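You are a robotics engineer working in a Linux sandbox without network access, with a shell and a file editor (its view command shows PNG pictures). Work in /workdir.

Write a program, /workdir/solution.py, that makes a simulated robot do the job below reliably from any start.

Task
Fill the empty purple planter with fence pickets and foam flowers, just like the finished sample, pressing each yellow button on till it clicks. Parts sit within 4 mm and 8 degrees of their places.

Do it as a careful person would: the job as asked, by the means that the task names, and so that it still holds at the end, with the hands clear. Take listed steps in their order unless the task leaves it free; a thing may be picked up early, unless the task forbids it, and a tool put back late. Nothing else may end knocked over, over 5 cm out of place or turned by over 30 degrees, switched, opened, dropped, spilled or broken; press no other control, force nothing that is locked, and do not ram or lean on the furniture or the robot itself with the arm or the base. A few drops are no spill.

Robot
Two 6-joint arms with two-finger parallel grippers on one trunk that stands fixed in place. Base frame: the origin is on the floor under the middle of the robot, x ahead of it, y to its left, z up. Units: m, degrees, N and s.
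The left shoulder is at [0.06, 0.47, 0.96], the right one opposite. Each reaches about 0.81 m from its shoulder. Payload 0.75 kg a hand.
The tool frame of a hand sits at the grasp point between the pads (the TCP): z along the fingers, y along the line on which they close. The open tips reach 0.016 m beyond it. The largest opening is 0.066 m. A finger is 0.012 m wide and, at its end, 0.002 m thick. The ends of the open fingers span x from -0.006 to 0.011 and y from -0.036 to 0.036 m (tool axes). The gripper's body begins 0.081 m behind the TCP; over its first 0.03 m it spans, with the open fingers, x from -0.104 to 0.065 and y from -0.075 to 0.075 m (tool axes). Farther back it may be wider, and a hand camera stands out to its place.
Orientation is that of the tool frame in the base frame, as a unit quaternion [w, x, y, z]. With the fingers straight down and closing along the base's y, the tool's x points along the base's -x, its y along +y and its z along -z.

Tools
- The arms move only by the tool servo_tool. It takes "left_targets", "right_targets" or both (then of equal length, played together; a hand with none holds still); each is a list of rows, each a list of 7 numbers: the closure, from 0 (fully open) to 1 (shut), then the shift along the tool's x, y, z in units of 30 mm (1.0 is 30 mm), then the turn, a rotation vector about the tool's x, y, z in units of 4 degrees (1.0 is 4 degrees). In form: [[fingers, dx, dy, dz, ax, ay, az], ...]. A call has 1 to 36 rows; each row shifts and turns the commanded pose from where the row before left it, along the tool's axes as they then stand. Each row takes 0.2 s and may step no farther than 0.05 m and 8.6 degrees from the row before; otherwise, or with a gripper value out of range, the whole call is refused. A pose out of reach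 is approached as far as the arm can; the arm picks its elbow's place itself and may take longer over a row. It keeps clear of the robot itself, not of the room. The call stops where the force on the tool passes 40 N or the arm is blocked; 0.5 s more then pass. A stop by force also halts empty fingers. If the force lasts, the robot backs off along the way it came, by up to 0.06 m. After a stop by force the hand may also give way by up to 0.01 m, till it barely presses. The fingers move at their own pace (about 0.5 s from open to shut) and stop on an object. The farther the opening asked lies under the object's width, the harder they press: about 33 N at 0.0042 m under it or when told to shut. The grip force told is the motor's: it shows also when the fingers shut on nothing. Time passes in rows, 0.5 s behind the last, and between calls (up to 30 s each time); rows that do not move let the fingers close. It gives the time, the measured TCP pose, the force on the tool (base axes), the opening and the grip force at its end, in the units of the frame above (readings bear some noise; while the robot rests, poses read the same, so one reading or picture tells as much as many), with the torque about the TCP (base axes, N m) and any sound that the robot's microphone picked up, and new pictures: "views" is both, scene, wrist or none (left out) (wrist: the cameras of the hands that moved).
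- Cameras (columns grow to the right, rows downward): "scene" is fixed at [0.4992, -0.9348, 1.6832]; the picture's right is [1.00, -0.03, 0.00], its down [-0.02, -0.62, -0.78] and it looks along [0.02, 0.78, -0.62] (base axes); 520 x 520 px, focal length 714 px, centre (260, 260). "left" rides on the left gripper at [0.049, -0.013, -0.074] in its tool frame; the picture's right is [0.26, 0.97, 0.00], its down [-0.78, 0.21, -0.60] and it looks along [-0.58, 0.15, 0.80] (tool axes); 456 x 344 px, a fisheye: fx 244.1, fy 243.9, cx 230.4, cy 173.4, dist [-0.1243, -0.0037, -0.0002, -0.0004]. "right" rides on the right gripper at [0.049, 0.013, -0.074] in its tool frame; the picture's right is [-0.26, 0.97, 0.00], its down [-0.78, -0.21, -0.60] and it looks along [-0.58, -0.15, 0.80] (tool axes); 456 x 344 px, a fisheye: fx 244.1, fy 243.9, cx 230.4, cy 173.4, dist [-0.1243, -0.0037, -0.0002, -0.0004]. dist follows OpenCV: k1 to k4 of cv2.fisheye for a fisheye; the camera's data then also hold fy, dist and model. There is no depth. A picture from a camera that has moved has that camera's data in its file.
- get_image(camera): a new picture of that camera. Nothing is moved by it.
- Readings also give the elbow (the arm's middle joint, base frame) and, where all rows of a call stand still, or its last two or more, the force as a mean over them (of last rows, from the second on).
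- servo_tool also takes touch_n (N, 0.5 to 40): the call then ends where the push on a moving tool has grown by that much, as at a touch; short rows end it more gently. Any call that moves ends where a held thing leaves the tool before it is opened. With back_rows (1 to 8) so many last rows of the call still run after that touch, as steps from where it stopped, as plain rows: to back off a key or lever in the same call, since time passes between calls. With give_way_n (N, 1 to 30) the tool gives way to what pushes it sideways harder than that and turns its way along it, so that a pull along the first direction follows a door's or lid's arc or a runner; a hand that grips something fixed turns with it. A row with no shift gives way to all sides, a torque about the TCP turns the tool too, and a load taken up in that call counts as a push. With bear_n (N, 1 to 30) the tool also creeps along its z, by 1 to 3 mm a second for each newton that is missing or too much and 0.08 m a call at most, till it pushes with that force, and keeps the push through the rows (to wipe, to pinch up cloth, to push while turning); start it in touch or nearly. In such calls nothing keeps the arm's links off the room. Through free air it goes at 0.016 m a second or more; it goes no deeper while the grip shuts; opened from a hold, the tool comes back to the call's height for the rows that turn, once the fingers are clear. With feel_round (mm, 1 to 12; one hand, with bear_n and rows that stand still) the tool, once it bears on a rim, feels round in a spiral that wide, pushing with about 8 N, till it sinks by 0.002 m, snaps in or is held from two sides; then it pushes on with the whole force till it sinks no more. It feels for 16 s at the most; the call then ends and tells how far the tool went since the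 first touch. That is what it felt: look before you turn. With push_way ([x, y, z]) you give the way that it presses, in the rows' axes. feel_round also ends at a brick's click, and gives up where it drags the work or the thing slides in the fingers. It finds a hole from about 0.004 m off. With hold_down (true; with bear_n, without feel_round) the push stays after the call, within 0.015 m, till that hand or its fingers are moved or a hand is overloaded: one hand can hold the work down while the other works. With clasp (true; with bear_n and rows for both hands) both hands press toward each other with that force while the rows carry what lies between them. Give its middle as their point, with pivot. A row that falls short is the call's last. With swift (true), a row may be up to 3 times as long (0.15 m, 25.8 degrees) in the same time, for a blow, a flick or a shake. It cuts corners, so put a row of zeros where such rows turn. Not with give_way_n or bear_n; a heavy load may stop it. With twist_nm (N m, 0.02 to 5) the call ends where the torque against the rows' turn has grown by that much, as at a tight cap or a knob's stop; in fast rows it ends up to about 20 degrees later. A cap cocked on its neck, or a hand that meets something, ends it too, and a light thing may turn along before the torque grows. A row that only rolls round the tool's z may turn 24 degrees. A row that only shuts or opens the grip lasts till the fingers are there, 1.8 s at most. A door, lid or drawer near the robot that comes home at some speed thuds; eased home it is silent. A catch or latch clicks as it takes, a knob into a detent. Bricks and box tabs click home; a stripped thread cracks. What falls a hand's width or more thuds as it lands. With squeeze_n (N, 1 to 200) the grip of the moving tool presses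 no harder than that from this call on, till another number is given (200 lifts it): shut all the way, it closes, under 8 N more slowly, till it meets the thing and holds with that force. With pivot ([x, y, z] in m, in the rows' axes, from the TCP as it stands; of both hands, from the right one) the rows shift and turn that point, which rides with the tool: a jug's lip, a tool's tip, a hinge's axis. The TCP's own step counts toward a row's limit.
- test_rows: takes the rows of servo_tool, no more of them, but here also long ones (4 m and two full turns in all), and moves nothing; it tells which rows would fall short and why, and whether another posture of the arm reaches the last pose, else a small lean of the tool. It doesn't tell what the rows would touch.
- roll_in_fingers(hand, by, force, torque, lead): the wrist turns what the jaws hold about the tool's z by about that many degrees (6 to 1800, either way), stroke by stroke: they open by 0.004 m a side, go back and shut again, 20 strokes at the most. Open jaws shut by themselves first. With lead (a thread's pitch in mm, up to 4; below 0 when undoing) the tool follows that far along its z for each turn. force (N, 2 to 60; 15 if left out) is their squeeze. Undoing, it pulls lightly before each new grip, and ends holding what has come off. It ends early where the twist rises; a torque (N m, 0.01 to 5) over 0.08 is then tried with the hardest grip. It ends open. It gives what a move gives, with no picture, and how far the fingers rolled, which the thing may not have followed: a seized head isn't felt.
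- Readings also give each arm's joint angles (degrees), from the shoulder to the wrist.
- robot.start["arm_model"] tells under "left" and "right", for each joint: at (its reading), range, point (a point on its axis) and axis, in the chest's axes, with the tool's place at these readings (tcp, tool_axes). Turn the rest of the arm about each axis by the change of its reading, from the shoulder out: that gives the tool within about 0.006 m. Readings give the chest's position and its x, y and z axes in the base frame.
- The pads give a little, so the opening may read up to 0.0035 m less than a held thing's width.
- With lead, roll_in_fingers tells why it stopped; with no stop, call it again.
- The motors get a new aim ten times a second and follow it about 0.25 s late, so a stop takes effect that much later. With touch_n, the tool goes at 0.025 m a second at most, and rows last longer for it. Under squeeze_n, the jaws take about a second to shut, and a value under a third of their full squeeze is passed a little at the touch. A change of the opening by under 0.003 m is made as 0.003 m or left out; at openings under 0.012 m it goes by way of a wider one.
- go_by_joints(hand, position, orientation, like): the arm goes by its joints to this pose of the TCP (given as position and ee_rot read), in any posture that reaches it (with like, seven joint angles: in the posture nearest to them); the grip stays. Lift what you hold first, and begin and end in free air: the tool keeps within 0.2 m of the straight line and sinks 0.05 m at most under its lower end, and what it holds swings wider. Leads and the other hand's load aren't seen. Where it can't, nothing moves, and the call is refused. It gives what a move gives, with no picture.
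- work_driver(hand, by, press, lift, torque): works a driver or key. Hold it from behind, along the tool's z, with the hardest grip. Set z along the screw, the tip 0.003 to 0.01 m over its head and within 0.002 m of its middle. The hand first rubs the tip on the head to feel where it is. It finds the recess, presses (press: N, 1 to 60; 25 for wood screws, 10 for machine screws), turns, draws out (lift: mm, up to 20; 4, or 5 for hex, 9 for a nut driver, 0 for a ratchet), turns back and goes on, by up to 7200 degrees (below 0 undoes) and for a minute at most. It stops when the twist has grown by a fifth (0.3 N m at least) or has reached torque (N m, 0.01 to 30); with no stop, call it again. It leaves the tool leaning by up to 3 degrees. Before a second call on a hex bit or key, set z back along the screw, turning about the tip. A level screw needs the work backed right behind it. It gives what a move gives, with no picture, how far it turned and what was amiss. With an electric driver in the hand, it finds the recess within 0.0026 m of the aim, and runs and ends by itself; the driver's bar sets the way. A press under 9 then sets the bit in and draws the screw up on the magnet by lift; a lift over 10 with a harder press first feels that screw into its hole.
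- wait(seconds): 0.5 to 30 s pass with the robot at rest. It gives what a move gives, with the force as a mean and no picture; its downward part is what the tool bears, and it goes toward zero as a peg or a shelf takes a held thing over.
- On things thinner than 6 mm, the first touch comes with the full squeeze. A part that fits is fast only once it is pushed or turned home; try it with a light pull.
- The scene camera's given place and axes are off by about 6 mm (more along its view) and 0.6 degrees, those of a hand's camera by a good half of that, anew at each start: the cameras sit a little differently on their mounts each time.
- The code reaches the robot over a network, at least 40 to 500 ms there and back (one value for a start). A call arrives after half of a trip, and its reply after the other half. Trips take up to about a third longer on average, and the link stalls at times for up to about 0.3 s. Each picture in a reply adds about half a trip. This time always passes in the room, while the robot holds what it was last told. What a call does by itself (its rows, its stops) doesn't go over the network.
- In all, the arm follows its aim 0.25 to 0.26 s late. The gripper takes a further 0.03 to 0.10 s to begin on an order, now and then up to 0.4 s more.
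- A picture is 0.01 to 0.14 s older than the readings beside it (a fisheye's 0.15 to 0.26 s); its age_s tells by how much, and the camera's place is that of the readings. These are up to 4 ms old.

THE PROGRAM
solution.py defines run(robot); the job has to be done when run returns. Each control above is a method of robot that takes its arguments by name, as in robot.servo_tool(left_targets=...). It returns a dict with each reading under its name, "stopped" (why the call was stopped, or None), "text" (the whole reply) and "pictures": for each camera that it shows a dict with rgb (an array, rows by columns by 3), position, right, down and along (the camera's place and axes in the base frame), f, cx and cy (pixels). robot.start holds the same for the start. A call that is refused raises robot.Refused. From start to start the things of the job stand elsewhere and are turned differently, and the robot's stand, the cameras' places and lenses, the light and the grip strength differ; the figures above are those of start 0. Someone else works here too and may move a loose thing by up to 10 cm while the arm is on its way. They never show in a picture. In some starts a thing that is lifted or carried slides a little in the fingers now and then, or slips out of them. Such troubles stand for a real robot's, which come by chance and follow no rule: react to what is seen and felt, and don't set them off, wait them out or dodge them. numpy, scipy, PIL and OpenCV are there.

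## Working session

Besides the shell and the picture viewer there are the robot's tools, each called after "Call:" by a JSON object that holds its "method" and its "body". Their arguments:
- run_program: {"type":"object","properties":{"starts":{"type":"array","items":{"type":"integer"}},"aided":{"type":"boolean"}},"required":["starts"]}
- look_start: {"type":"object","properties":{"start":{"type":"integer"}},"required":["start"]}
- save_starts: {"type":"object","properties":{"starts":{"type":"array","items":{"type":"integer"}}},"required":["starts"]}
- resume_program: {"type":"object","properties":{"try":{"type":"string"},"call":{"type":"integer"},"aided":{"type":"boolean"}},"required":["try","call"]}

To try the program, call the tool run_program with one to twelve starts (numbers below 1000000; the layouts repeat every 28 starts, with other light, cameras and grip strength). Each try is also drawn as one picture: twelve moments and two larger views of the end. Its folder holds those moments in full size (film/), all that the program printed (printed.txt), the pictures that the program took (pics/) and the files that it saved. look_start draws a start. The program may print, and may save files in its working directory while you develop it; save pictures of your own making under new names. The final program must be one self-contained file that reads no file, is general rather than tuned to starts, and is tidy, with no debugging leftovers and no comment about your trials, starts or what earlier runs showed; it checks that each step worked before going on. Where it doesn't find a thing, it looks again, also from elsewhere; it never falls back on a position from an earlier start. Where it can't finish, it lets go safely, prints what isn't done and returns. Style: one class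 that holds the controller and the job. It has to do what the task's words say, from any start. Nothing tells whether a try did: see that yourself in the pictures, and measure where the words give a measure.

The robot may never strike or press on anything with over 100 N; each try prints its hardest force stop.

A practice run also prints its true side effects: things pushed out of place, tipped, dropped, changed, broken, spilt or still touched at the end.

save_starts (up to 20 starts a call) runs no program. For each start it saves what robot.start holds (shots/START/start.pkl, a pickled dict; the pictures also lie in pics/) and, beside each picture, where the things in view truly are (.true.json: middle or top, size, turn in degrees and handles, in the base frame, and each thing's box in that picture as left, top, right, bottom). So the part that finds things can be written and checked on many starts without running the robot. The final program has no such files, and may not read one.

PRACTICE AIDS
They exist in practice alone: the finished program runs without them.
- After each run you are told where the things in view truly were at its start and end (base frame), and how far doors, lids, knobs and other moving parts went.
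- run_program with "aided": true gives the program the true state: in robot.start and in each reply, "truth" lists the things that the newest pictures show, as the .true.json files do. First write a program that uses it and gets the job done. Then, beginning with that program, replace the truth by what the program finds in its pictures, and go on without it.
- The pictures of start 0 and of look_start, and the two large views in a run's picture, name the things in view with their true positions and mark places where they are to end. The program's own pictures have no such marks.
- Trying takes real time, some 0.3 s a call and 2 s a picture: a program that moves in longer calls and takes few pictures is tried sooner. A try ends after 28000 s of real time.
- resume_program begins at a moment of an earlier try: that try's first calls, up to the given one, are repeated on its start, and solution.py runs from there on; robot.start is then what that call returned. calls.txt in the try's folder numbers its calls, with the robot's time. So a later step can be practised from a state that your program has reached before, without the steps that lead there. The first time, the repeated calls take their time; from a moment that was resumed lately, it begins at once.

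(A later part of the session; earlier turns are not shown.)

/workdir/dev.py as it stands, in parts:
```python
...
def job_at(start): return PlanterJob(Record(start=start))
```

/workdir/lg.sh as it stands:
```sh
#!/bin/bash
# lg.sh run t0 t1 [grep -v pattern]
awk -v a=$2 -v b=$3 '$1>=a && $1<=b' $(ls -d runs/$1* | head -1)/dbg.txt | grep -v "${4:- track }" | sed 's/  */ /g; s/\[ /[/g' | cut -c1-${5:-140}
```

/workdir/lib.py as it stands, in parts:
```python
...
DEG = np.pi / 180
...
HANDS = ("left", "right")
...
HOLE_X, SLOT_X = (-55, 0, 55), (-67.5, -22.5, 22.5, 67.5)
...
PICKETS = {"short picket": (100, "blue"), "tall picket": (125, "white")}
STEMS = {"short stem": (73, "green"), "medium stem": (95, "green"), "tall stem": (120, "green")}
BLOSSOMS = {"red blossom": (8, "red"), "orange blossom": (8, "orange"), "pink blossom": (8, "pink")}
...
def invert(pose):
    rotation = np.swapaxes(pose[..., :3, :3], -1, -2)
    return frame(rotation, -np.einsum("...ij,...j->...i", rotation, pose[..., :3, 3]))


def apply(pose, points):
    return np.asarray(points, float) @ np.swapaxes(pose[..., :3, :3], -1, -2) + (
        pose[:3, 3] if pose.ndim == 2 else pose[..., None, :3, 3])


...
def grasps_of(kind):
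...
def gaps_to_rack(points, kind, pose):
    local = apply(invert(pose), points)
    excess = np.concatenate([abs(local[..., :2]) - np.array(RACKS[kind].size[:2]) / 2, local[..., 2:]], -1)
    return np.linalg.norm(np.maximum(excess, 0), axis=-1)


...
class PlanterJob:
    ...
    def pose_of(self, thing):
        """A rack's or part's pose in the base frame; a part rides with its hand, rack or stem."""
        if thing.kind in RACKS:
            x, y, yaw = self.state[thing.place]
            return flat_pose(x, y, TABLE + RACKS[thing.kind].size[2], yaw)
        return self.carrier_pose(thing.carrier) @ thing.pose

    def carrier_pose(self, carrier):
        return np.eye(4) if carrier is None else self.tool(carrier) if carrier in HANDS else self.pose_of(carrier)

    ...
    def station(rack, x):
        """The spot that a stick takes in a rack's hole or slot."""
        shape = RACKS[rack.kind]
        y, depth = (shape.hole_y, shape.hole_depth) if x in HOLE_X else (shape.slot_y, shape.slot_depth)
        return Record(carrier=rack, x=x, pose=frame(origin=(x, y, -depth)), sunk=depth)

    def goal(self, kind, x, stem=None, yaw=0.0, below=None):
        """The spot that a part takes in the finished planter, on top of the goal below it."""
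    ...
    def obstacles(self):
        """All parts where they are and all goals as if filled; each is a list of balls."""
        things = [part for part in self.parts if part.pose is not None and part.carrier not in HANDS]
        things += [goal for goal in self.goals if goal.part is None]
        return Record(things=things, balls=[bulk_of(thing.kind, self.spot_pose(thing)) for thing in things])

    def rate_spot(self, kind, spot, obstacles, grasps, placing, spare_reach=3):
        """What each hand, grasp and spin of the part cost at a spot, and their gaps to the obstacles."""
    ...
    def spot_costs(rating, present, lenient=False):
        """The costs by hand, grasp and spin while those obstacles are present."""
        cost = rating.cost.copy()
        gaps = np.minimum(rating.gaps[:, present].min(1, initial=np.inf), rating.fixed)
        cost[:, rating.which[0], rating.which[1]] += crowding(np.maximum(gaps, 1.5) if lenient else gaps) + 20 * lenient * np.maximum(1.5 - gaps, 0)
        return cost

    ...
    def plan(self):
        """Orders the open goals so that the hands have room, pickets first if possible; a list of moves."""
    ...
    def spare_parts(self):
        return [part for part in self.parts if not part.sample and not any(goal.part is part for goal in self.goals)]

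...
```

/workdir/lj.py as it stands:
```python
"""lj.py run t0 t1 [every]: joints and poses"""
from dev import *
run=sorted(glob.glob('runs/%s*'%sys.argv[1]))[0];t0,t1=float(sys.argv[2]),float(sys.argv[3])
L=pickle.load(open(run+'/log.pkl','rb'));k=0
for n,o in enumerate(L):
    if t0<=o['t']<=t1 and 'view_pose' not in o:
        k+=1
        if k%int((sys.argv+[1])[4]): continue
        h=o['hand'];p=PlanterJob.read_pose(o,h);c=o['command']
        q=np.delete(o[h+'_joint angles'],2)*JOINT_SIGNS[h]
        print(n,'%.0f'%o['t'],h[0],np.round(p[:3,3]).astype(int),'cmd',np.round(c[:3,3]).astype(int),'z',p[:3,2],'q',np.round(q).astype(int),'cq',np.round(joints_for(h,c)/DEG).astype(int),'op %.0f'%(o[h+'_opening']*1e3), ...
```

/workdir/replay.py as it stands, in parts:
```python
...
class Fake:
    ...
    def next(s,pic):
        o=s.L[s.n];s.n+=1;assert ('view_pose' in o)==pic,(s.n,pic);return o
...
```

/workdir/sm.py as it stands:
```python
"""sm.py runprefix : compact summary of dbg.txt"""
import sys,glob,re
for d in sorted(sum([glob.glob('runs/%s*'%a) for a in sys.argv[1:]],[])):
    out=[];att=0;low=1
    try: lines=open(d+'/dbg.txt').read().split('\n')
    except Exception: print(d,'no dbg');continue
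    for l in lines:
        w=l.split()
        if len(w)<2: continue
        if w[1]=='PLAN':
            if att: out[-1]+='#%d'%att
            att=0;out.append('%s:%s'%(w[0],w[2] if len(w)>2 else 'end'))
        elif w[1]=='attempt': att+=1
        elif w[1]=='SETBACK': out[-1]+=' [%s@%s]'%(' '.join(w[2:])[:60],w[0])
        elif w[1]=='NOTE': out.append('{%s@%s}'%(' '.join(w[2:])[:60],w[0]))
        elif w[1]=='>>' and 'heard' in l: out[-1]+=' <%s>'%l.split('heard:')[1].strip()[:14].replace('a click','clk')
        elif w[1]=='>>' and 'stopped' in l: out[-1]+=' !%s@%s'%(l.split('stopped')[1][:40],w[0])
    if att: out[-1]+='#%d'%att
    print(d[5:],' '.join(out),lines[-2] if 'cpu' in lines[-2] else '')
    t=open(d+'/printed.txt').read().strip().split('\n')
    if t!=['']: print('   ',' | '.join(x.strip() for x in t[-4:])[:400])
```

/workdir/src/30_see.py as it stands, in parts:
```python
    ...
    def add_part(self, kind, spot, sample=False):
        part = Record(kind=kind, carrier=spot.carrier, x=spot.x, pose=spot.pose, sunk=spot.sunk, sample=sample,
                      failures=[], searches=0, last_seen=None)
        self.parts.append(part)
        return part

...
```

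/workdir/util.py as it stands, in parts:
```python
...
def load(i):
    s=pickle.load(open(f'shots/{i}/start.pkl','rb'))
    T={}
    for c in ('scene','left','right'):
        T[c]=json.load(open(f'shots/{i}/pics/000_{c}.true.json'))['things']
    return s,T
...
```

Call:
{"method": "run_program", "body": {"starts": [8,14,0,107], "aided": true}}

```text
start 8: the program ran to its end; ended at 1282 s after 990 calls; force stops 0; side effects: none; picture: runs/026_start8/film.png
truly, at the start (base frame, m): doll planter middle [0.453, 0.09, 0.778], turned -96.0 degrees; short fence picket middle [0.488, -0.153, 0.816], turned -90.0 degrees; tall fence picket middle [0.487, -0.198, 0.828], turned -90.0 degrees; tall fence picket middle [0.487, -0.063, 0.828], turned -90.0 degrees; short fence picket middle [0.488, -0.108, 0.816], turned -90.0 degrees; medium flower stem middle [0.449, -0.131, 0.81], turned -90.0 degrees; foam blossom middle [0.383, -0.064, 0.764], turned 137.0 degrees; tall flower stem middle [0.449, -0.186, 0.823], turned -90.0 degrees; foam blossom middle [0.287, 0.085, 0.764], turned -50.0 degrees; short flower stem middle [0.449, -0.076, 0.799], turned -90.0 degrees; foam blossom middle [0.289, 0.239, 0.764], turned 29.0 degrees; flower button middle [0.289, 0.01, 0.766], turned -51.0 degrees; flower button middle [0.284, -0.132, 0.766], turned -155.0 degrees; flower button middle [0.294, -0.035, 0.766], turned 147.0 degrees; stick holder middle [0.471, -0.131, 0.771], turned -90.0 degrees; sample planter middle [0.405, 0.299, 0.829], turned -76.0 degrees
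truly, at the end (base frame, m): doll planter middle [0.453, 0.09, 0.778], turned -97.0 degrees; short fence picket middle [0.485, 0.154, 0.822], turned -97.0 degrees; tall fence picket middle [0.499, -0.201, 0.828], turned -90.0 degrees; tall fence picket middle [0.479, 0.11, 0.834], turned -96.0 degrees; short fence picket middle [0.468, 0.02, 0.822], turned -97.0 degrees; medium flower stem middle [0.447, 0.146, 0.819], turned -41.0 degrees; foam blossom middle [0.447, 0.146, 0.856], turned -160.0 degrees; tall flower stem middle [0.441, 0.091, 0.832], turned -22.0 degrees; foam blossom middle [0.441, 0.091, 0.881], turned -37.0 degrees; short flower stem middle [0.434, 0.037, 0.808], turned -81.0 degrees; foam blossom middle [0.434, 0.037, 0.834], turned 84.0 degrees; flower button middle [0.447, 0.146, 0.866], turned -47.0 degrees; flower button middle [0.441, 0.091, 0.891], turned -85.0 degrees; flower button middle [0.434, 0.037, 0.844], turned -144.0 degrees; sample planter middle [0.405, 0.299, 0.829], turned -76.0 degrees; foam strip middle [0.579, 0.465, 0.761], turned -91.0 degrees
truly, parts that move: glue gun trigger slides from 0 (shut) to 10 (open) mm: -0 at the start, -0 to -0 on the way, -0 at the end; punch lever turns from 0 (shut) to 20 (open) degrees: -0 at the start, -0 to -0 on the way, -0 at the end; punch ram slides from 0 (shut) to 22 (open) mm: 22 at the start, 22 to 22 on the way, 22 at the end; punch catch drawer slides from 0 (shut) to 62 (open) mm: 0 at the start, 0 to 0 on the way, 0 at the end; right desk drawer slides from 0 (shut) to 320 (open) mm: 0 at the start, 0 to 0 on the way, 0 at the end; glue gun switch slides from 0 (shut) to 9 (open) mm: 0 at the start, 0 to 0 on the way, 0 at the end
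Not done: the tall picket at +22 mm along the planter.

start 14: the program ran to its end; ended at 1271 s after 789 calls; force stops 0; side effects: none; picture: runs/026_start14/film.png
truly, at the start (base frame, m): doll planter middle [0.517, 0.178, 0.778], turned -82.0 degrees; short fence picket middle [0.53, -0.121, 0.816], turned -90.0 degrees; tall fence picket middle [0.529, -0.166, 0.828], turned -90.0 degrees; tall fence picket middle [0.529, -0.031, 0.828], turned -90.0 degrees; short fence picket middle [0.53, -0.076, 0.816], turned -90.0 degrees; medium flower stem middle [0.491, -0.098, 0.81], turned -90.0 degrees; foam blossom middle [0.352, 0.149, 0.764], turned 134.0 degrees; tall flower stem middle [0.491, -0.153, 0.823], turned -90.0 degrees; foam blossom middle [0.338, 0.271, 0.764], turned 80.0 degrees; short flower stem middle [0.491, -0.043, 0.799], turned -90.0 degrees; foam blossom middle [0.418, 0.236, 0.764], turned -83.0 degrees; flower button middle [0.346, -0.081, 0.766], turned 40.0 degrees; flower button middle [0.427, -0.126, 0.766], turned -152.0 degrees; flower button middle [0.427, 0.083, 0.766], turned 86.0 degrees; stick holder middle [0.513, -0.098, 0.771], turned -90.0 degrees; sample planter middle [0.437, 0.436, 0.829], turned -71.0 degrees
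truly, at the end (base frame, m): doll planter middle [0.516, 0.178, 0.778], turned -82.0 degrees; short fence picket middle [0.528, -0.123, 0.816], turned -90.0 degrees; tall fence picket middle [0.537, 0.203, 0.834], turned -82.0 degrees; tall fence picket middle [0.544, 0.159, 0.834], turned -82.0 degrees; short fence picket middle [0.53, 0.248, 0.822], turned -82.0 degrees; medium flower stem middle [0.497, 0.231, 0.819], turned -56.0 degrees; foam blossom middle [0.496, 0.231, 0.856], turned -142.0 degrees; tall flower stem middle [0.504, 0.176, 0.832], turned -51.0 degrees; foam blossom middle [0.505, 0.176, 0.881], turned 99.0 degrees; foam blossom middle [0.512, 0.122, 0.834], turned -20.0 degrees; flower button middle [0.505, 0.176, 0.891], turned -62.0 degrees; flower button middle [0.497, 0.231, 0.866], turned 174.0 degrees; sample planter middle [0.437, 0.436, 0.829], turned -71.0 degrees; foam strip middle [0.629, 0.515, 0.761], turned -91.0 degrees; foam strip middle [0.633, 0.57, 0.761], turned -95.0 degrees; foam strip middle [0.625, 0.46, 0.761], turned -87.0 degrees
truly, parts that move: punch lever turns from 0 (shut) to 20 (open) degrees: -0 at the start, -0 to -0 on the way, -0 at the end; glue gun trigger slides from 0 (shut) to 10 (open) mm: -0 at the start, -0 to -0 on the way, -0 at the end; punch ram slides from 0 (shut) to 22 (open) mm: 22 at the start, 22 to 22 on the way, 22 at the end; punch catch drawer slides from 0 (shut) to 62 (open) mm: 0 at the start, 0 to 0 on the way, 0 at the end; right desk drawer slides from 0 (shut) to 320 (open) mm: 0 at the start, 0 to 0 on the way, 0 at the end; glue gun switch slides from 0 (shut) to 9 (open) mm: 0 at the start, 0 to 0 on the way, 0 at the end
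Not done: the short picket at +67 mm along the planter.

start 0: the program ran to its end; ended at 1395 s after 948 calls; force stops 0; side effects: none; picture: runs/026_start0/film.png
truly, at the start (base frame, m): doll planter middle [0.496, 0.136, 0.778], turned -87.0 degrees; short fence picket middle [0.519, -0.11, 0.816], turned -82.0 degrees; tall fence picket middle [0.524, -0.155, 0.828], turned -82.0 degrees; tall fence picket middle [0.506, -0.021, 0.828], turned -82.0 degrees; short fence picket middle [0.513, -0.066, 0.816], turned -82.0 degrees; medium flower stem middle [0.477, -0.094, 0.81], turned -82.0 degrees; foam blossom middle [0.326, -0.126, 0.764], turned 18.0 degrees; tall flower stem middle [0.485, -0.148, 0.823], turned -82.0 degrees; foam blossom middle [0.345, 0.111, 0.764], turned -89.0 degrees; short flower stem middle [0.47, -0.039, 0.799], turned -82.0 degrees; foam blossom middle [0.344, 0.332, 0.764], turned 165.0 degrees; flower button middle [0.323, -0.018, 0.766], turned 89.0 degrees; flower button middle [0.424, 0.098, 0.766], turned -158.0 degrees; flower button middle [0.395, 0.05, 0.766], turned 89.0 degrees; stick holder middle [0.499, -0.09, 0.771], turned -82.0 degrees; sample planter middle [0.472, 0.38, 0.829], turned -120.0 degrees
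truly, at the end (base frame, m): doll planter middle [0.496, 0.136, 0.778], turned -87.0 degrees; short fence picket middle [0.516, 0.205, 0.822], turned -87.0 degrees; tall fence picket middle [0.521, 0.115, 0.834], turned -87.0 degrees; tall fence picket middle [0.517, 0.16, 0.834], turned -87.0 degrees; short fence picket middle [0.523, 0.07, 0.822], turned -87.0 degrees; foam blossom middle [0.481, 0.189, 0.856], turned 94.0 degrees; tall flower stem middle [0.483, 0.135, 0.832], turned 1.0 degrees; foam blossom middle [0.483, 0.135, 0.881], turned -28.0 degrees; short flower stem middle [0.488, 0.08, 0.808], turned -71.0 degrees; foam blossom middle [0.488, 0.08, 0.834], turned 94.0 degrees; flower button middle [0.488, 0.08, 0.844], turned 151.0 degrees; flower button middle [0.483, 0.135, 0.891], turned 125.0 degrees; flower button middle [0.481, 0.19, 0.866], turned 136.0 degrees; sample planter middle [0.472, 0.38, 0.829], turned -120.0 degrees; foam strip middle [0.629, 0.515, 0.761], turned -91.0 degrees; foam strip middle [0.633, 0.57, 0.761], turned -95.0 degrees
truly, parts that move: glue gun trigger slides from 0 (shut) to 10 (open) mm: -0 at the start, -0 to -0 on the way, -0 at the end; punch lever turns from 0 (shut) to 20 (open) degrees: -0 at the start, -0 to -0 on the way, -0 at the end; punch ram slides from 0 (shut) to 22 (open) mm: 22 at the start, 22 to 22 on the way, 22 at the end; punch catch drawer slides from 0 (shut) to 62 (open) mm: 0 at the start, 0 to 0 on the way, 0 at the end; right desk drawer slides from 0 (shut) to 320 (open) mm: 0 at the start, 0 to 0 on the way, 0 at the end

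start 107: the program ran to its end; ended at 776 s after 624 calls; force stops 0; side effects: none; picture: runs/026_start107/film.png
truly, at the start (base frame, m): doll planter middle [0.467, 0.147, 0.778], turned -78.0 degrees; short fence picket middle [0.374, -0.116, 0.816], turned -104.0 degrees; tall fence picket middle [0.362, -0.16, 0.828], turned -104.0 degrees; tall fence picket middle [0.394, -0.029, 0.828], turned -104.0 degrees; short fence picket middle [0.384, -0.073, 0.816], turned -104.0 degrees; medium flower stem middle [0.341, -0.085, 0.81], turned -104.0 degrees; foam blossom middle [0.243, 0.103, 0.764], turned 117.0 degrees; tall flower stem middle [0.328, -0.139, 0.823], turned -104.0 degrees; foam blossom middle [0.318, 0.3, 0.764], turned -50.0 degrees; short flower stem middle [0.354, -0.032, 0.799], turned -104.0 degrees; foam blossom middle [0.313, 0.186, 0.764], turned 110.0 degrees; flower button middle [0.328, 0.095, 0.766], turned 119.0 degrees; flower button middle [0.341, 0.051, 0.766], turned -138.0 degrees; flower button middle [0.447, -0.222, 0.766], turned 87.0 degrees; stick holder middle [0.362, -0.091, 0.771], turned -104.0 degrees; sample planter middle [0.431, 0.391, 0.829], turned -91.0 degrees
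truly, at the end (base frame, m): doll planter middle [0.467, 0.147, 0.778], turned -78.0 degrees; short fence picket middle [0.476, 0.218, 0.822], turned -78.0 degrees; tall fence picket middle [0.497, 0.131, 0.834], turned -78.0 degrees; tall fence picket middle [0.486, 0.174, 0.834], turned -78.0 degrees; short fence picket middle [0.503, 0.086, 0.822], turned -78.0 degrees; medium flower stem middle [0.443, 0.198, 0.819], turned -77.0 degrees; foam blossom middle [0.443, 0.198, 0.856], turned 167.0 degrees; tall flower stem middle [0.455, 0.145, 0.832], turned 11.0 degrees; foam blossom middle [0.454, 0.145, 0.881], turned -18.0 degrees; short flower stem middle [0.467, 0.091, 0.808], turned -33.0 degrees; foam blossom middle [0.467, 0.091, 0.834], turned 102.0 degrees; flower button middle [0.455, 0.145, 0.891], turned 136.0 degrees; flower button middle [0.443, 0.198, 0.866], turned -110.0 degrees; flower button middle [0.467, 0.091, 0.844], turned 172.0 degrees; sample planter middle [0.431, 0.391, 0.829], turned -91.0 degrees; foam strip middle [0.583, 0.52, 0.761], turned -95.0 degrees
truly, parts that move: glue gun trigger slides from 0 (shut) to 10 (open) mm: -0 at the start, -0 to -0 on the way, -0 at the end; punch lever turns from 0 (shut) to 20 (open) degrees: -0 at the start, -0 to -0 on the way, -0 at the end; punch ram slides from 0 (shut) to 22 (open) mm: 22 at the start, 22 to 22 on the way, 22 at the end; punch catch drawer slides from 0 (shut) to 62 (open) mm: 0 at the start, 0 to 0 on the way, 0 at the end; right desk drawer slides from 0 (shut) to 320 (open) mm: 0 at the start, 0 to 0 on the way, 0 at the end
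```

```bash
cd /workdir && python3 sm.py 026; ls runs/026_start8; grep -h REVIEW runs/026_start107/dbg.txt
```

```text
026_start0 {adrift [ 0.02 2.51 -3.88 -0.69 1.96 -0.35]@76} {anchored [-1.35 0.63 -6.93 -0.99 0.79 0.02]@78} 84:tpi-22:L31/4=15#1 168:spi+67:L48/4>p-67=44#1 233:spi+67:L18/4=16#1 287:tpi+22:R25/20>h-67=31#1 359:tpi+22:L31/4=17#1 424:spi-67:R10/20>h-22=48#1 490:spi-67:L48/4=31#1 568:mst-55:L36/4=15#3 682:sst+55:L25/4=12#3 784:pbl-55:L25/42=11#1 838:rbl+55:L10/42=11#1 900:tst+0:R48/8=21#8 1108:bbu+55:L10/17=10 <snap>#1 1177:bbu-55:L0/17=10 <snap>#1 1241:obl+0:L0/42=10#1 1297:bbu+0:L25/17=11 [the button has moved@1314] 1314:bbu+0:L25/17=11 <snap>#1 1378:end 1395 cpu 89.2
026_start107 67:tpi-22:L18/20=11#1 131:spi+67:L25/20=13#1 176:tpi+22:R0/20>h-67=22#1 226:tpi+22:L18/20=12#1 280:spi-67:L36/4=21#1 330:mst-55:L18/4=11#1 382:sst+55:L10/4=10#1 430:rbl+55:L10/42=10#1 471:tst+0:L42/8=15#1 531:pbl-55:L42/42=15 [the pink blossom is not where it should be@544] 558:pbl-55:L0/42=12#1 593:bbu-55:L0/17=10 <snap>#1 637:obl+0:L0/42=10#1 673:bbu+0:L0/17=10 <snap>#1 711:bbu+55:R36/17=13 <snap>#1 754:end 776 cpu 66.12
026_start14 {adrift [ 0.48 2.23 -3.79 -0.3 2.28 0.55]@75} {anchored [ 0.6 -1.04 -9.06 -0.61 0.83 -0.05]@76} 83:tpi+22:L42/20=19#1 169:spi+67:R25/20>h-67=38#1 232:sst+55:L31/4=12#2 335:spi-67:L56/20=28#1 403:tpi-22:R31/4>h-67=37#1 464:tpi-22:L56/20=21#2 598:rbl+55:L10/42=10#1 663:tst+0:R18/4>h-55=26#1 733:tst+0:L42/8=15#1 809:mst-55:L48/8=18#3 922:pbl-55:L10/42=12#1 982:bbu-55:L0/17=10 <snap>#1 1046:bbu+55:L18/17=11 <snap>#1 1103:obl+0:L0/42=10#1 1155:bbu+0:L36/17=14 [the fingers don't get to the button@1179] 1179:bbu+0:L42/17=15 <snap>#1 1254:end 1271 cpu 75.95
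    Not done: the short picket at +67 mm along the planter.
026_start8 72:mst-55:R48/8=18#10 290:tst+0:R42/8=15#4 418:spi-67:R48/20>p+67=28#2 491:spi-67:L18/20=11#1 559:tpi-22:R31/4>p+67=26#1 624:tpi-22:L18/20=12#1 690:spi+67:R42/20=15#1 768:tpi+22:R36/4=27 {rack not tracked@774} {rack not tracked@783} [the tall picket is not where it should be@800] 812:pbl-55:L18/42=12#1 866:sst+55:R25/4=11#4 980:rbl+55:L10/42=11 [the red blossom is not where it should be@998] 1013:rbl+55:L0/42=13#1 1065:bbu+55:L10/17=10 <snap>#1 1118:bbu-55:L0/17=10 <snap>#1 1173:obl+0:L0/42=10#1 1218:bbu+0:L25/17=12 <snap>#1 1267:end 1282 cpu 83.89
    Not done: the tall picket at +22 mm along the planter.
calls.txt
dbg.txt
film
film.png
log.pkl
pics
printed.txt
solution.py
start.pkl
769 REVIEW short picket -67.5 [-0.04 -0.26 -0.13]
769 REVIEW tall picket -22.5 [-0.44  0.21 -0.23]
769 REVIEW tall picket 22.5 [-0.34  1.69 -0.09]
769 REVIEW short picket 67.5 [-0.09 -1.36 -0.54]
769 REVIEW pink blossom -55 [ 0.33 -0.1   0.68]
769 REVIEW orange blossom 0 [-1.53 -0.93  0.97]
769 REVIEW red blossom 55 [-0.98 -0.12 -0.  ]
```

```bash
cd /workdir && grep PLAN runs/026_start14/dbg.txt | head -7 | cut -c1-260; ./lg.sh 026_start8 768 815 'probe\|XX' 170 | cut -c1-220
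```

```text
83 PLAN tpi+22:L42/20=19 spi+67:R25/20>h-67=37 sst+55:L31/4=12 tpi-22:R31/4>h-67=36 rbl+55:L10/42=10 tst+0:R18/4>h-55=26 spi-67:R25/20>h-67=36 mst-55:L48/8=18 pbl-55:L10/42=12 bbu-55:L0/17=10 bbu+55:L18/17=11 obl+0:L0/42=10 bbu+0:L36/17=14
169 PLAN spi+67:R25/20>h-67=38 sst+55:L31/4=12 tpi-22:R31/4>h-67=37 rbl+55:L10/42=10 tst+0:R18/4>h-55=26 spi-67:R25/20>h-67=36 mst-55:L48/8=18 pbl-55:L10/42=12 bbu-55:L0/17=10 bbu+55:L18/17=11 obl+0:L0/42=10 bbu+0:L36/17=14
232 PLAN sst+55:L31/4=12 spi-67:L56/20=29 tpi-22:R31/4>h-67=37 rbl+55:L10/42=10 tst+0:R18/4>h-55=26 spi+67:R25/20>h-67=42 mst-55:L48/8=18 pbl-55:L10/42=12 bbu-55:L0/17=10 bbu+55:L18/17=11 obl+0:L0/42=10 bbu+0:L36/17=14
335 PLAN spi-67:L56/20=28 tpi-22:R31/4>h-67=37 rbl+55:L10/42=10 tst+0:R18/4>h-55=26 spi+67:R25/20>h-67=42 mst-55:L48/8=18 pbl-55:L10/42=12 bbu-55:L0/17=10 bbu+55:L18/17=11 obl+0:L0/42=10 bbu+0:L36/17=14
403 PLAN tpi-22:R31/4>h-67=37 rbl+55:L10/42=10 tst+0:R18/4>h-55=26 spi+67:R25/20>h-67=42 mst-55:L48/8=18 pbl-55:L10/42=12 bbu-55:L0/17=10 bbu+55:L18/17=11 obl+0:L0/42=10 bbu+0:L36/17=14
464 PLAN tpi-22:L56/20=21 rbl+55:L10/42=10 tst+0:R18/4>h-55=26 spi+67:R25/20>h-67=43 mst-55:L48/8=18 pbl-55:L10/42=12 bbu-55:L0/17=10 bbu+55:L18/17=11 obl+0:L0/42=10 bbu+0:L36/17=14
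598 PLAN rbl+55:L10/42=10 tst+0:R18/4>h-55=26 spi+67:R25/20>h-67=42 mst-55:L48/8=18 pbl-55:L10/42=12 bbu-55:L0/17=10 bbu+55:L18/17=11 obl+0:L0/42=10 bbu+0:L36/17=14
768 track 609 right planter True 1.0 70 3.67 [-0.93 -0.88 0.61 0.01 -0.17 -0.5 ]
768 track 609 right holder True 0.98 107 4.1 [0.26 0.06 1.39 -0.26 -0.52 -0.14]
768 track 609 right sample None 0.0 0 [0. 0. 0. 0. 0. 0.]
768 locate 609 short picket *0.83/23/0.0 0.83/23/0.0 [1.02 0.24 -0.1 1.64 -3.03 -1.61]
768 PLAN tpi+22:R36/4=27 sst+55:R25/4=11 rbl+55:L36/42=17 pbl-55:L18/42=12 bbu+55:L10/17=10 bbu-55:L0/17=10 obl+0:L0/42=10 bbu+0:L25/17=12
774 track 612 right planter None 1.0 24 [0. 0. 0. 0. 0. 0.]
774 track 612 right holder False 0.44 108 [0. 0. 0. 0. 0. 0.]
774 NOTE rack not tracked
778 track 614 right planter True 0.95 78 2.88 [-1.22 -1.54 0.1 0.34 0.22 -0.09]
778 track 614 right holder True 0.98 111 2.52 [-0.02 -0.64 1.68 0.21 -0.19 0.02]
778 track 614 right sample None 0.85 26 [0. 0. 0. 0. 0. 0.]
778 locate 614 tall picket 0.14/58/0.0 0.31/58/0.0 [0.22 0.11 -0.04 0.96 -0.37 -2.07]
783 track 616 right planter None 1.0 21 [0. 0. 0. 0. 0. 0.]
783 track 616 right holder False 0.58 106 [0. 0. 0. 0. 0. 0.]
783 NOTE rack not tracked
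783 locate 616 tall picket 0.23/61/0.0 0.25/56/0.0 [0.36 -0.15 0.29 -1.32 0.27 3.78]
789 track 621 right holder True 0.83 132 4.58 [0.92 -1.15 -0.09 -0.33 0.12 -0.22]
789 locate 621 tall picket 0.15/117/0.0 0.17/128/0.0 [-0.37 0.1 -0.12 0.17 1.05 -0.28]
794 at grasp [-0.47 0.07 0.51]
796 opening 0.0
800 track 630 right holder True 0.72 123 2.84 [0.58 -0.42 0.05 -0.35 0.09 0.17]
800 locate 630 tall picket held 0.12/95/0.0 0.21/94/0.0 0.20/97/0.3 [-0.36 0.14 -0.02 0.08 0.22 0.01]
800 LOST tall picket
800 SETBACK the tall picket is not where it should be
804 track 632 right planter None 0.0 0 [0. 0. 0. 0. 0. 0.]
804 track 632 right holder True 0.83 150 6.91 [-0.62 -2.17 1.98 -0.01 -0.36 0.18]
804 track 632 right sample None 0.78 9 [0. 0. 0. 0. 0. 0.]
808 track 634 right planter None 1.0 15 [0. 0. 0. 0. 0. 0.]
808 track 634 right holder True 0.87 141 5.06 [-1.47 -0.13 2.03 -0.06 0.06 0.09]
812 track 636 right planter True 1.0 54 3.91 [-0.93 -0.33 -0.07 0.55 -0. -0.28]
812 track 636 right holder None 0.69 29 [0. 0. 0. 0. 0. 0.]
812 track 636 right sample None 0.82 33 [0. 0. 0. 0. 0. 0.]
812 table tall picket 672.0 -40.0 0.8272734
812 table tall picket 622.0 -138.0 0.6441738
812 table tall picket 564.0 -140.0 0.48487902
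812 table tall picket 542.0 -88.0 0.46371144
812 table tall picket 672.0 -94.0 0.4352643
812 table tall picket 496.0 288.0 0.36111197
812 table tall picket 672.0 14.0 0.35457715
812 table tall picket 420.0 -62.0 0.35344306
812 table tall picket 370.0 282.0 0.33683163
812 search tall picket 672,22,762:16 426,0,762:-5 357,343,762:7 474,64,772:-2 489,-66,766:-4 488,-111,766:-9 487,-156,766:-6 487,-201,766:11 474,64,772:-2
812 locate 636 tall picket 0.00/0/0.0 0.00/0/0.0 [0. 0. 0. 0. 0. 0.]
812 locate 636 tall picket *0.93/42/1.0 0.93/42/1.0 [1.83 -1.97 0.17 0.16 0.17 -0.1 ]
812 locate 636 tall picket 0.00/0/0.0 0.00/0/0.0 [0. 0. 0. 0. 0. 0.]
812 PLAN pbl-55:L18/42=12 sst+55:R25/4=11 rbl+55:L10/42=11 bbu+55:L10/17=10 bbu-55:L0/17=10 obl+0:L0/42=10 bbu+0:L25/17=12
```

```bash
cd /workdir && python3 show.py 026_start8 0 2000 i=612,614,616,621,630,634 c=3 s=1 o=1
```

```text
6
```

View /workdir/v/a.png

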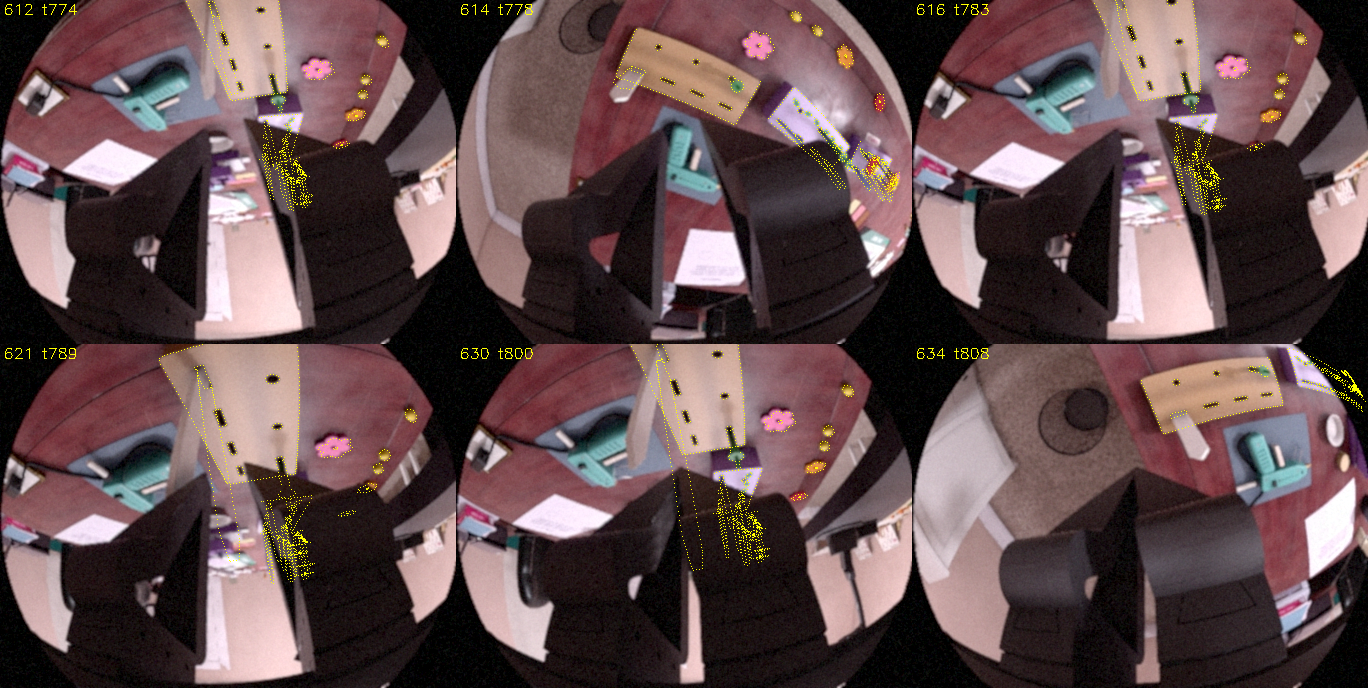

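```bash
cd /workdir && grep PLAN runs/026_start14/dbg.txt | sed -n 8,11p | cut -c1-200; cat > t5.py <<'E'
"""t5.py run t : rebuild job state at time t from the log and plan"""
from dev import *
from t3 import short
def job_from(run,t):
    run=sorted(glob.glob('runs/%s*'%run))[0]
    L=pickle.load(open(run+'/log.pkl','rb'));j=job_at(pickle.load(open(run+'/start.pkl','rb')))
    o=[o for o in L if 'view_pose' in o and o['t']<=t][-1];j.state=o['state'].copy()
    for name in('planter','holder','sample'): j.racks[name]=Record(name=name,kind='holder' if name=='holder' else 'planter',place=j.PLACE[name])
    G=[j.goal(k+' picket',x) for x,k in zip(SLOT_X,('short','tall','tall','short'))]
    for x,k,c in zip(HOLE_X,('medium','tall','short'),('pink','orange','red')):
        G.append(j.goal(k+' stem',x));G.append(j.goal(c+' blossom',x,k+' stem',0,G[-1]));G.append(j.goal('button',x,k+' stem',0,G[-1]))
    j.goals=G
    for kind,pose,sunk in o['parts']:
        rack=next((r for r in j.racks.values() if gaps_to_rack(pose[:3,3]*(1,1,0),r.kind,j.pose_of(r))==0),None)
        x=None if rack is None else min(SLOT_X if kind in PICKETS else HOLE_X,key=lambda x:abs(x-apply(invert(j.pose_of(rack)),pose[:3,3])[0]))
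        p=j.add_part(kind,Record(carrier=rack,x=x,sunk=sunk,pose=invert(j.carrier_pose(rack))@pose),rack is j.racks['sample'])
        if rack is j.racks['planter']:
            for g in G:
                if g.kind==kind and g.x==x: g.part=p
    j.area=cv2.convexHull(np.float32([j.pose_of(p)[:2,3] for p in j.parts]))
    return j
if __name__=='__main__':
    j=job_from(sys.argv[1],float(sys.argv[2]));print(*map(short,j.plan()))
E
python3 t5.py 026_start14 598; python3 t5.py 026_start14 664;python3 t5.py 026_start14 734; python3 t5.py 026_start14 1260
```

```text
663 PLAN tst+0:R18/4>h-55=26 spi+67:R25/20>h-67=41 mst-55:L48/8=18 pbl-55:L10/42=12 bbu-55:L0/17=10 bbu+55:L18/17=11 obl+0:L0/42=10 bbu+0:L36/17=14
733 PLAN tst+0:L42/8=15 spi+67:R25/20>h-67=41 mst-55:L48/8=18 pbl-55:L10/42=12 bbu-55:L0/17=10 bbu+55:L18/17=11 obl+0:L0/42=10 bbu+0:L36/17=14
809 PLAN mst-55:L48/8=18 pbl-55:L10/42=12 bbu-55:L0/17=10 bbu+55:L18/17=11 obl+0:L0/42=10 bbu+0:L36/17=14
922 PLAN pbl-55:L10/42=12 bbu-55:L0/17=10 bbu+55:L18/17=11 obl+0:L0/42=10 bbu+0:L36/17=14
rbl+55:L10/42=10 tst+0:R18/4>h-55=26 spi+67:R25/20>h-67=42 mst-55:L48/8=18 pbl-55:L10/42=12 bbu-55:L0/17=10 bbu+55:L18/17=11 obl+0:L0/42=10 bbu+0:L36/17=14
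tst+0:R18/4>h-55=26 spi+67:R25/20>h-67=42 mst-55:L48/8=18 pbl-55:L10/42=12 bbu-55:L0/17=10 bbu+55:L18/17=11 obl+0:L0/42=10 bbu+0:L36/17=14
tst+0:L42/8=15 spi+67:R25/20>h-67=41 mst-55:L48/8=18 pbl-55:L10/42=12 bbu-55:L0/17=10 bbu+55:L18/17=11 obl+0:L0/42=10 bbu+0:L36/17=14
```

```bash
cd /workdir && cat > an21.py <<'E'
from t5 import *
for t in (734,810):
    j=job_from('026_start14',t);ob=j.obstacles()
    part=[p for p in j.spare_parts() if p.kind=='short picket'][0];goal=j.goals[3]
    present=np.array([not hasattr(th,'below') and th is not part and not(th.kind=='tall stem' and not th.sample) or getattr(th,'kind','')=='tall stem' and (hasattr(th,'below') or t>800) for th in ob.things])
    for name,spot in(('part',part),('h-67',j.station(j.racks['holder'],-67.5)),('p-67',j.station(j.racks['planter'],-67.5)),('goal',goal)):
        r=j.rate_spot(part.kind,spot,ob,grasps_of(part.kind),name=='goal');c=j.spot_costs(r,present).min(2);c0=r.cost.min(2)
        for s in(0,1):
            if np.isfinite(c0[s]).any(): print(t,name,HANDS[s][0],' '.join('%d/%d:%.0f(%.0f)'%(np.arccos(-g.pose[2,2])/DEG+.5,g.width,a,b) for g,a,b in zip(grasps_of(part.kind),c[s],c0[s]) if np.isfinite(b)))
E
python3 an21.py
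```

```text
734 part r 0/4:2(2) 0/20:1(1) 10/4:1(1) 10/20:0(0) 18/4:1(1) 18/20:0(0) 25/4:7(7) 25/20:2(1) 31/4:7(7) 31/20:6(1) 36/4:8(8) 36/20:inf(1) 42/4:9(9) 42/20:inf(2) 48/4:10(10) 48/20:inf(3) 56/4:11(11) 56/20:inf(4) 56/20:inf(7) 64/20:inf(8)
734 h-67 l 42/4:15(15) 48/4:12(12) 48/20:9(9) 56/4:13(12) 56/20:7(7) 56/20:9(9) 64/20:10(10)
734 h-67 r 25/4:15(15) 25/20:3(3) 31/4:11(11) 31/20:1(1) 36/4:11(11) 36/20:1(1) 42/4:11(11) 42/20:2(2) 48/4:15(12) 48/20:3(3) 56/4:inf(13) 56/20:4(4) 56/20:7(7) 64/20:8(8) 90/20:inf(12)
734 p-67 l 0/4:1(1) 0/20:inf(0) 10/4:1(1) 10/20:inf(0) 18/4:1(1) 18/20:inf(0) 25/4:7(7) 25/20:inf(1) 31/4:8(8) 31/20:inf(1) 36/4:8(8) 36/20:inf(2) 42/4:8(8) 42/20:inf(2) 48/4:10(10) 48/20:inf(3) 56/4:11(10) 56/20:8(4) 56/20:8(7) 64/20:9(8)
734 goal l 10/4:5(5) 10/20:inf(4) 18/4:6(1) 18/20:inf(0) 25/4:inf(7) 25/20:inf(1) 31/4:inf(8) 31/20:inf(1) 36/4:inf(8) 36/20:inf(1) 42/4:inf(8) 42/20:5(2) 48/4:inf(10) 48/20:7(3) 56/4:inf(10) 56/20:inf(4) 56/20:inf(7) 64/20:inf(8) 90/20:inf(9)
810 part r 0/4:2(2) 0/20:1(1) 10/4:1(1) 10/20:0(0) 18/4:1(1) 18/20:0(0) 25/4:7(7) 25/20:2(1) 31/4:7(7) 31/20:6(1) 36/4:8(8) 36/20:inf(1) 42/4:8(8) 42/20:inf(2) 48/4:9(9) 48/20:inf(3) 56/4:11(11) 56/20:inf(4) 56/20:inf(7) 64/20:inf(8)
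810 h-67 l 42/4:20(20) 48/4:14(14) 56/4:13(13) 56/20:8(8) 56/20:10(10) 64/20:10(10)
810 h-67 r 25/4:14(14) 25/20:3(3) 31/4:11(11) 31/20:1(1) 36/4:10(10) 36/20:1(1) 42/4:11(11) 42/20:2(2) 48/4:14(12) 48/20:3(3) 56/4:inf(12) 56/20:4(4) 56/20:7(7) 64/20:8(8) 90/20:inf(12)
810 p-67 l 0/4:1(1) 0/20:inf(0) 10/4:1(1) 10/20:inf(0) 18/4:1(1) 18/20:inf(0) 25/4:7(7) 25/20:inf(1) 31/4:8(8) 31/20:inf(1) 36/4:8(8) 36/20:inf(2) 42/4:8(8) 42/20:inf(2) 48/4:10(10) 48/20:inf(3) 56/4:11(10) 56/20:8(4) 56/20:8(7) 64/20:9(8)
810 goal l 10/4:5(5) 10/20:inf(4) 18/4:6(1) 18/20:inf(0) 25/4:inf(7) 25/20:inf(1) 31/4:inf(8) 31/20:inf(1) 36/4:inf(8) 36/20:inf(1) 42/4:inf(8) 42/20:5(2) 48/4:inf(10) 48/20:7(3) 56/4:inf(10) 56/20:inf(4) 56/20:inf(7) 64/20:inf(8) 90/20:inf(9)
```

```bash
cd /workdir && ./lg.sh 026_start8 85 290 ' track \|probe\|spin' 120 | sed 's/medium stem//' | awk '/locate/{$2="";$3=""} {print}' | head -48
```

```text
88   *0.64/59/0.0 0.63/59/0.0 [0.32 0.34 -0.13 0.49 -0.76 -0.3 ]
92   *0.94/120/0.0 0.94/120/0.0 [0.11 0.03 0.08 1.11 2.26 -1.28]
96 at grasp [-0.72 -0.11 -0.19]
98 opening 6.8
102   held *0.77/105/0.8 0.79/105/0.8 0.79/105/0.8 [-1.07 1.2 0.95 1.08 0.54 -0.51]
107   held 0.46/98/0.2 *0.69/99/0.5 0.68/99/0.5 [3.58 1.33 0.35 0.95 -2.59 0.86]
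112   held *0.79/90/0.9 0.81/90/1.0 0.83/87/1.0 [0.04 0.05 -0.03 0.03 -0.01 -0.01]
114   held *0.82/92/1.0 0.84/92/1.0 0.84/92/1.0 [0.06 0.05 -0.01 0. -0.02 0.01]
117 attempt 0 [0.47 -0.08 0.75] 0.0 [-0. -0. 0.]
125 contact False [0.03 -0.53 -0.12] 0.31 0.44
128   held *0.82/88/1.0 0.83/92/1.0 0.83/92/1.0 [0.01 -0.02 -0.01 -0.08 0.03 0.02]
130 attempt 1 [0.64 -0.13 0.27] -0.17 [0. 0. 0.]
150 contact False [0.96 -0.84 -0.3 ] -0.24 1.26
153   held *0.85/92/1.0 0.85/92/1.0 0.67/90/0.0 [0. -0.03 -0.03 -0.08 0.03 0.02]
155 attempt 2 [0.51 -0.56 0.47] -0.58 [-0. 0. -0.]
170 contact False [-0.21 -0.86 0.12] 0.69 0.55
173   held *0.83/90/1.0 0.86/88/1.0 0.74/88/0.2 [0.03 0.05 -0.02 0.03 -0.01 -0.01]
175 attempt 3 [-0.21 0.09 0.21] -0.41 [-0.08 -0.29 0. ]
182 contact False [0.21 -0.29 0.06] 0.01 0.35
185   held *0.82/87/1.0 0.86/88/1.0 0.83/90/1.0 [0.03 0.07 0.01 0.06 -0.01 -0.02]
190 attempt 4 [1.43 0. 1.36] -0.32 [0.4 0.39 0. ]
195 contact False [-0.36 1.28 -0.14] -0.51 -1.23
198   held *0.81/91/0.9 0.82/91/1.0 0.70/91/0.2 [-0.11 -0.1 -0.08 -0.17 0.16 0.02]
201 attempt 5 [0.04 0.75 1.58] -0.52 [-0.59 -0.19 -0. ]
208 contact False [0.29 -0.1 -0.09] -0.17 0.26
211   held *0.79/89/1.0 0.83/92/0.9 0.84/92/0.9 [-0.16 -0.28 -0.03 -0.39 0.2 0.09]
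212 attempt 6 [0.33 -0.28 0.08] -0.65 [0.43 -0.21 0. ]
224 contact False [0.82 0.15 -0.18] -0.74 0.39
226   held *0.82/91/1.0 0.83/93/1.0 0.81/93/1.0 [-0.21 -0.13 -0.09 -0.16 0.24 -0.01]
231 attempt 7 [0.91 -0.38 1.42] -0.89 [0.06 0.6 0. ]
239 contact False [0.2 0.59 -0.04] -0.52 -0.35
242   held *0.80/92/1.0 0.84/92/1.0 0.83/92/1.0 [-0.11 0.16 -0.06 0.23 0.13 -0.12]
244 attempt 8 [-0.28 -0.51 0.81] -0.94 [-0.61 -0.71 0. ]
257 contact False [0.03 -0.9 -0.08] 0.53 0.72
260   held *0.78/88/1.0 0.82/91/1.0 0.82/92/1.0 [-0.07 -0.34 -0.03 -0.48 0.11 0.15]
262 attempt 9 [-0.44 0.59 -0.53] -1.05 [0.91 0.43 0. ]
278   held 0.61/71/0.0 *0.75/72/0.0 0.75/72/0.0 [3.31 2.52 1. 2.16 -2.34 -0.01]
278 still 0.85 3.19
278 contact True [0.47 -0.74 -10.65] 0.09 0.87
290   *0.81/58/0.0 0.81/58/0.0 [-0.07 -0.01 -0.15 -0.17 0.69 -0.01]
290 PLAN tst+0:R42/8=15 spi-67:R48/20>p+67=28 tpi-22:R31/4>p+67=25 spi+67:R42/20=15 tpi+22:R36/4=27 pbl-55:L18/42=12 sst
```

```bash
cd /workdir && grep "locate.*held" runs/026_start8/dbg.txt | awk '$1==175||$1==173||$1==260||$1==278{print $1,$3}'; grep " track .*planter" runs/026_start8/dbg.txt | awk '$1>176&&$1<184 || $1>268&&$1<280' | cut -c1-110;  ./lg.sh 026_start8 175 182 ' track \|locate' 100;  ./lg.sh 026_start8 262 278 ' track \|locate' 100 | tail -12
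```

```text
173 111
260 206
278 226
182   track 122 right planter True 0.94 369 0.24 [ 0.23  0.06  0.02  0.06 -0.03 -0.  ]
278   track 226 right planter True 0.92 381 0.35 [-0.02  0.03 -0.21 -0.03  0.08 -0.02]
175 attempt 3 [-0.21 0.09 0.21] -0.41 [-0.08 -0.29 0. ]
177 probe [0.37 1.54 4.8 ] off 0.60 step 2.0 force 0.4 [6.2 15.3 0.6]
178 probe [0.53 0.65 3.69] off 0.18 step 2.0 force 0.5 [6.5 15.6 0.2]
178 probe [0.04 -0.01 1.23] off 0.27 step 2.0 force 0.0 [7.5 17.4 0.6]
179 probe [0.41 0.09 0.22] off 0.38 step 2.0 force 0.6 [6.3 15.6 1.5]
180 probe [0.46 0.19 0.16] off 0.46 step 2.0 force 1.7 [9.3 24.2 -2. ]
181 probe [0.38 0.2 0.02] off 0.41 step 2.0 force 2.7 [10.5 25.7 0.3]
182 probe [0.44 0.06 0.17] off 0.42 step 2.0 force 4.0 [9.6 23.8 -1.8]
182 contact False [0.21 -0.29 0.06] 0.01 0.35
270 probe [0.74 0.79 4.09] off 0.32 step 0.0 force 0.0 [2. 1.9 -0.8]
271 probe [0. 1.42 4.55] off 0.70 step 0.0 force 0.0 [-0.8 -4.4 -0.6]
272 probe [-0.13 0.74 2.67] off 0.45 step 2.0 force 0.1 [7.1 16.1 1.3]
272 probe [-0.36 -0.41 -0.27] off 0.48 step 0.0 force 0.1 [9.3 20.1 0.7]
274 probe [0.14 0.69 -0.04] off 0.69 step 2.0 force 1.3 [6.2 11.2 2.8]
275 probe [0.77 -0.04 -1.53] off 0.96 step 2.0 force 0.3 [7.6 17.5 0. ]
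276 probe [0.04 -0.68 -1.11] off 0.48 step 2.0 force 1.7 [-7.8 -19.8 -0.8]
276 probe [0.72 -0.37 -1.99] off 0.92 step 2.0 force 2.3 [12.6 28.1 0.9]
278 probe [0.22 -0.7 -5.4 ] off 0.88 step 6.1 force 1.5 [9.8 19.5 1.6]
278 probe [-0.47 -1.15 -10.86] off 1.35 step 6.1 force 0.4 [8.4 19.4 1.3]
278 still 0.85 3.19
278 contact True [0.47 -0.74 -10.65] 0.09 0.87
```

```bash
cd /workdir && python3 show.py 026_start8 0 2000 i=111,122,226 c=3 s=5 o=1 crop=180,0,270,90
```

```text
3
```

View /workdir/v/a.png

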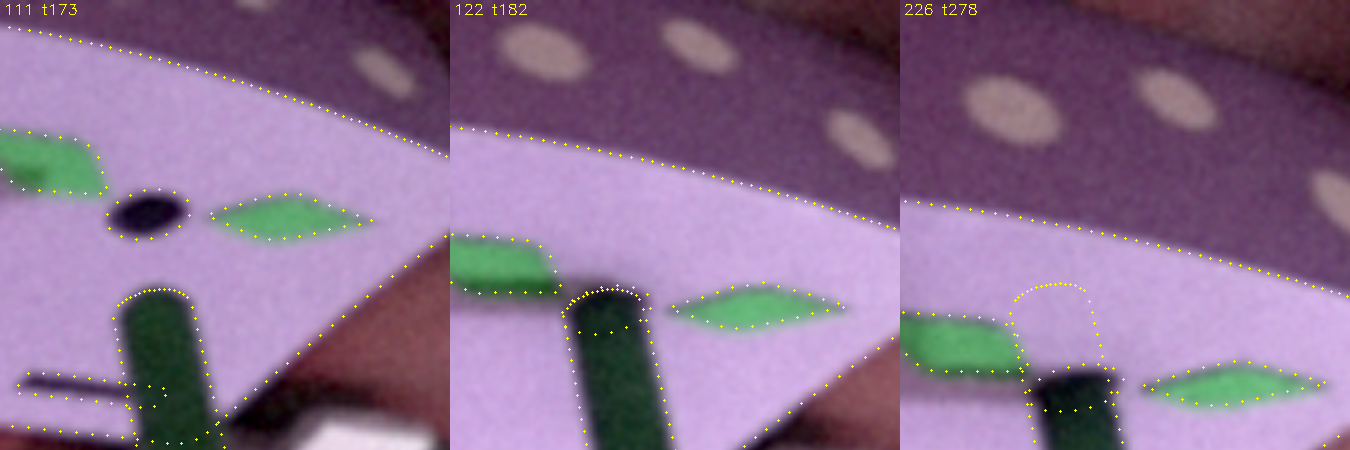

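```bash
cd /workdir && ./lg.sh 026_start14 1160 1179 ' track \|probe\|spin' 150; python3 lj.py 026_start14 1170 1180 | cut -c1-120; ./lg.sh 026_start107 535 558 ' track \|probe\|spin' 130|head -9; ./lg.sh 026_start8 985 1013 ' track \|probe\|spin' 130 | head -8
```

```text
1164 locate 720 button *1.00/16/0.0 1.00/16/0.0 [2.04 -1.42 0.08 -0.01 0. 0.52]
1168 locate 722 button *0.88/41/0.0 0.90/41/0.0 [-1.28 1.72 1.81 -0.17 -0.04 -2.14]
1173 locate 726 button *0.82/44/1.0 0.82/44/1.0 [-0.06 0.47 0.01 -0.15 0.01 -3.69]
1179 at grasp [-1.84 3.14 -4.22]
1179 SETBACK the fingers don't get to the button
1179 PLAN bbu+0:L42/17=15
723 1170 l [ 425 -119  803] cmd [ 426 -124  829] z [ 0.28 -0.53 -0.8 ] q [-57  60  48  -5  36   0] cq [-58  57  49  -5  
724 1171 l [ 424 -120  808] cmd [ 422 -126  834] z [ 0.28 -0.53 -0.8 ] q [-58  60  48  -5  36   0] cq [-58  57  49  -5  
725 1173 l [ 426 -120  793] cmd [ 422 -119  784] z [ 0.28 -0.54 -0.79] q [-57  61  48  -6  33   1] cq [-58  61  50  -5  
727 1175 l [ 424 -119  783] cmd [ 419 -122  779] z [ 0.28 -0.53 -0.8 ] q [-57  62  48  -6  33   1] cq [-58  62  49  -5  
728 1176 l [ 425 -121  787] cmd [ 421 -123  785] z [ 0.28 -0.53 -0.8 ] q [-57  62  48  -6  34   1] cq [-58  62  48  -5  
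729 1177 l [ 425 -121  788] cmd [ 420 -124  788] z [ 0.28 -0.53 -0.8 ] q [-57  62  47  -5  34   1] cq [-58  62  48  -5  
730 1178 l [ 425 -121  788] cmd [ 423 -122  793] z [ 0.27 -0.53 -0.8 ] q [-57  62  47  -5  34   1] cq [-58  61  48  -5  
731 1179 l [ 423 -117  782] cmd [ 423 -121  798] z [ 0.27 -0.52 -0.81] q [-57  62  48  -6  34   1] cq [-58  60  49  -5  
541 locate 434 pink blossom *0.98/43/0.0 0.98/43/0.0 [1.22 0.17 0.09 -0.1 0.17 -3.46]
544 locate 436 pink blossom 0.00/63/0.0 0.07/125/0.0 [0. 0. 0. 0. 0. 0.]
544 LOST pink blossom
544 SETBACK the pink blossom is not where it should be
558 table pink blossom 276.0 164.0 0.9727045
558 search pink blossom 276,164,760:61 442,195,852:-12
558 locate 442 pink blossom *0.98/44/0.0 0.98/44/0.0 [0.04 -0.83 0.38 0.03 -0.09 3.27]
558 locate 442 pink blossom *1.00/33/0.0 1.00/33/0.0 [0.27 0.44 -0.1 -0.01 0.01 -0.17]
558 locate 442 pink blossom *1.00/42/0.0 1.00/42/0.0 [-0.53 0.01 0.2 0.01 -0.08 -0.02]
995 locate 782 red blossom *1.00/55/0.0 1.00/55/0.0 [4.49 1.55 0.28 -0.17 0.08 -1.33]
998 locate 784 red blossom 0.06/110/0.0 0.06/110/0.0 [0.89 -1.77 0.08 0. -0.02 5.17]
998 LOST red blossom
998 SETBACK the red blossom is not where it should be
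1013 table red blossom 298.0 338.0 0.9638462
1013 search red blossom 298,338,760:19 434,35,830:-11
1013 locate 790 red blossom *1.00/44/0.0 1.00/44/0.0 [-0.37 -0.24 -0.11 -0.01 0.07 -3.13]
1013 locate 790 red blossom 0.00/0/0.0 *1.00/9/0.0 [-0.3 0.53 -0.02 -0. 0.01 1.52]
```

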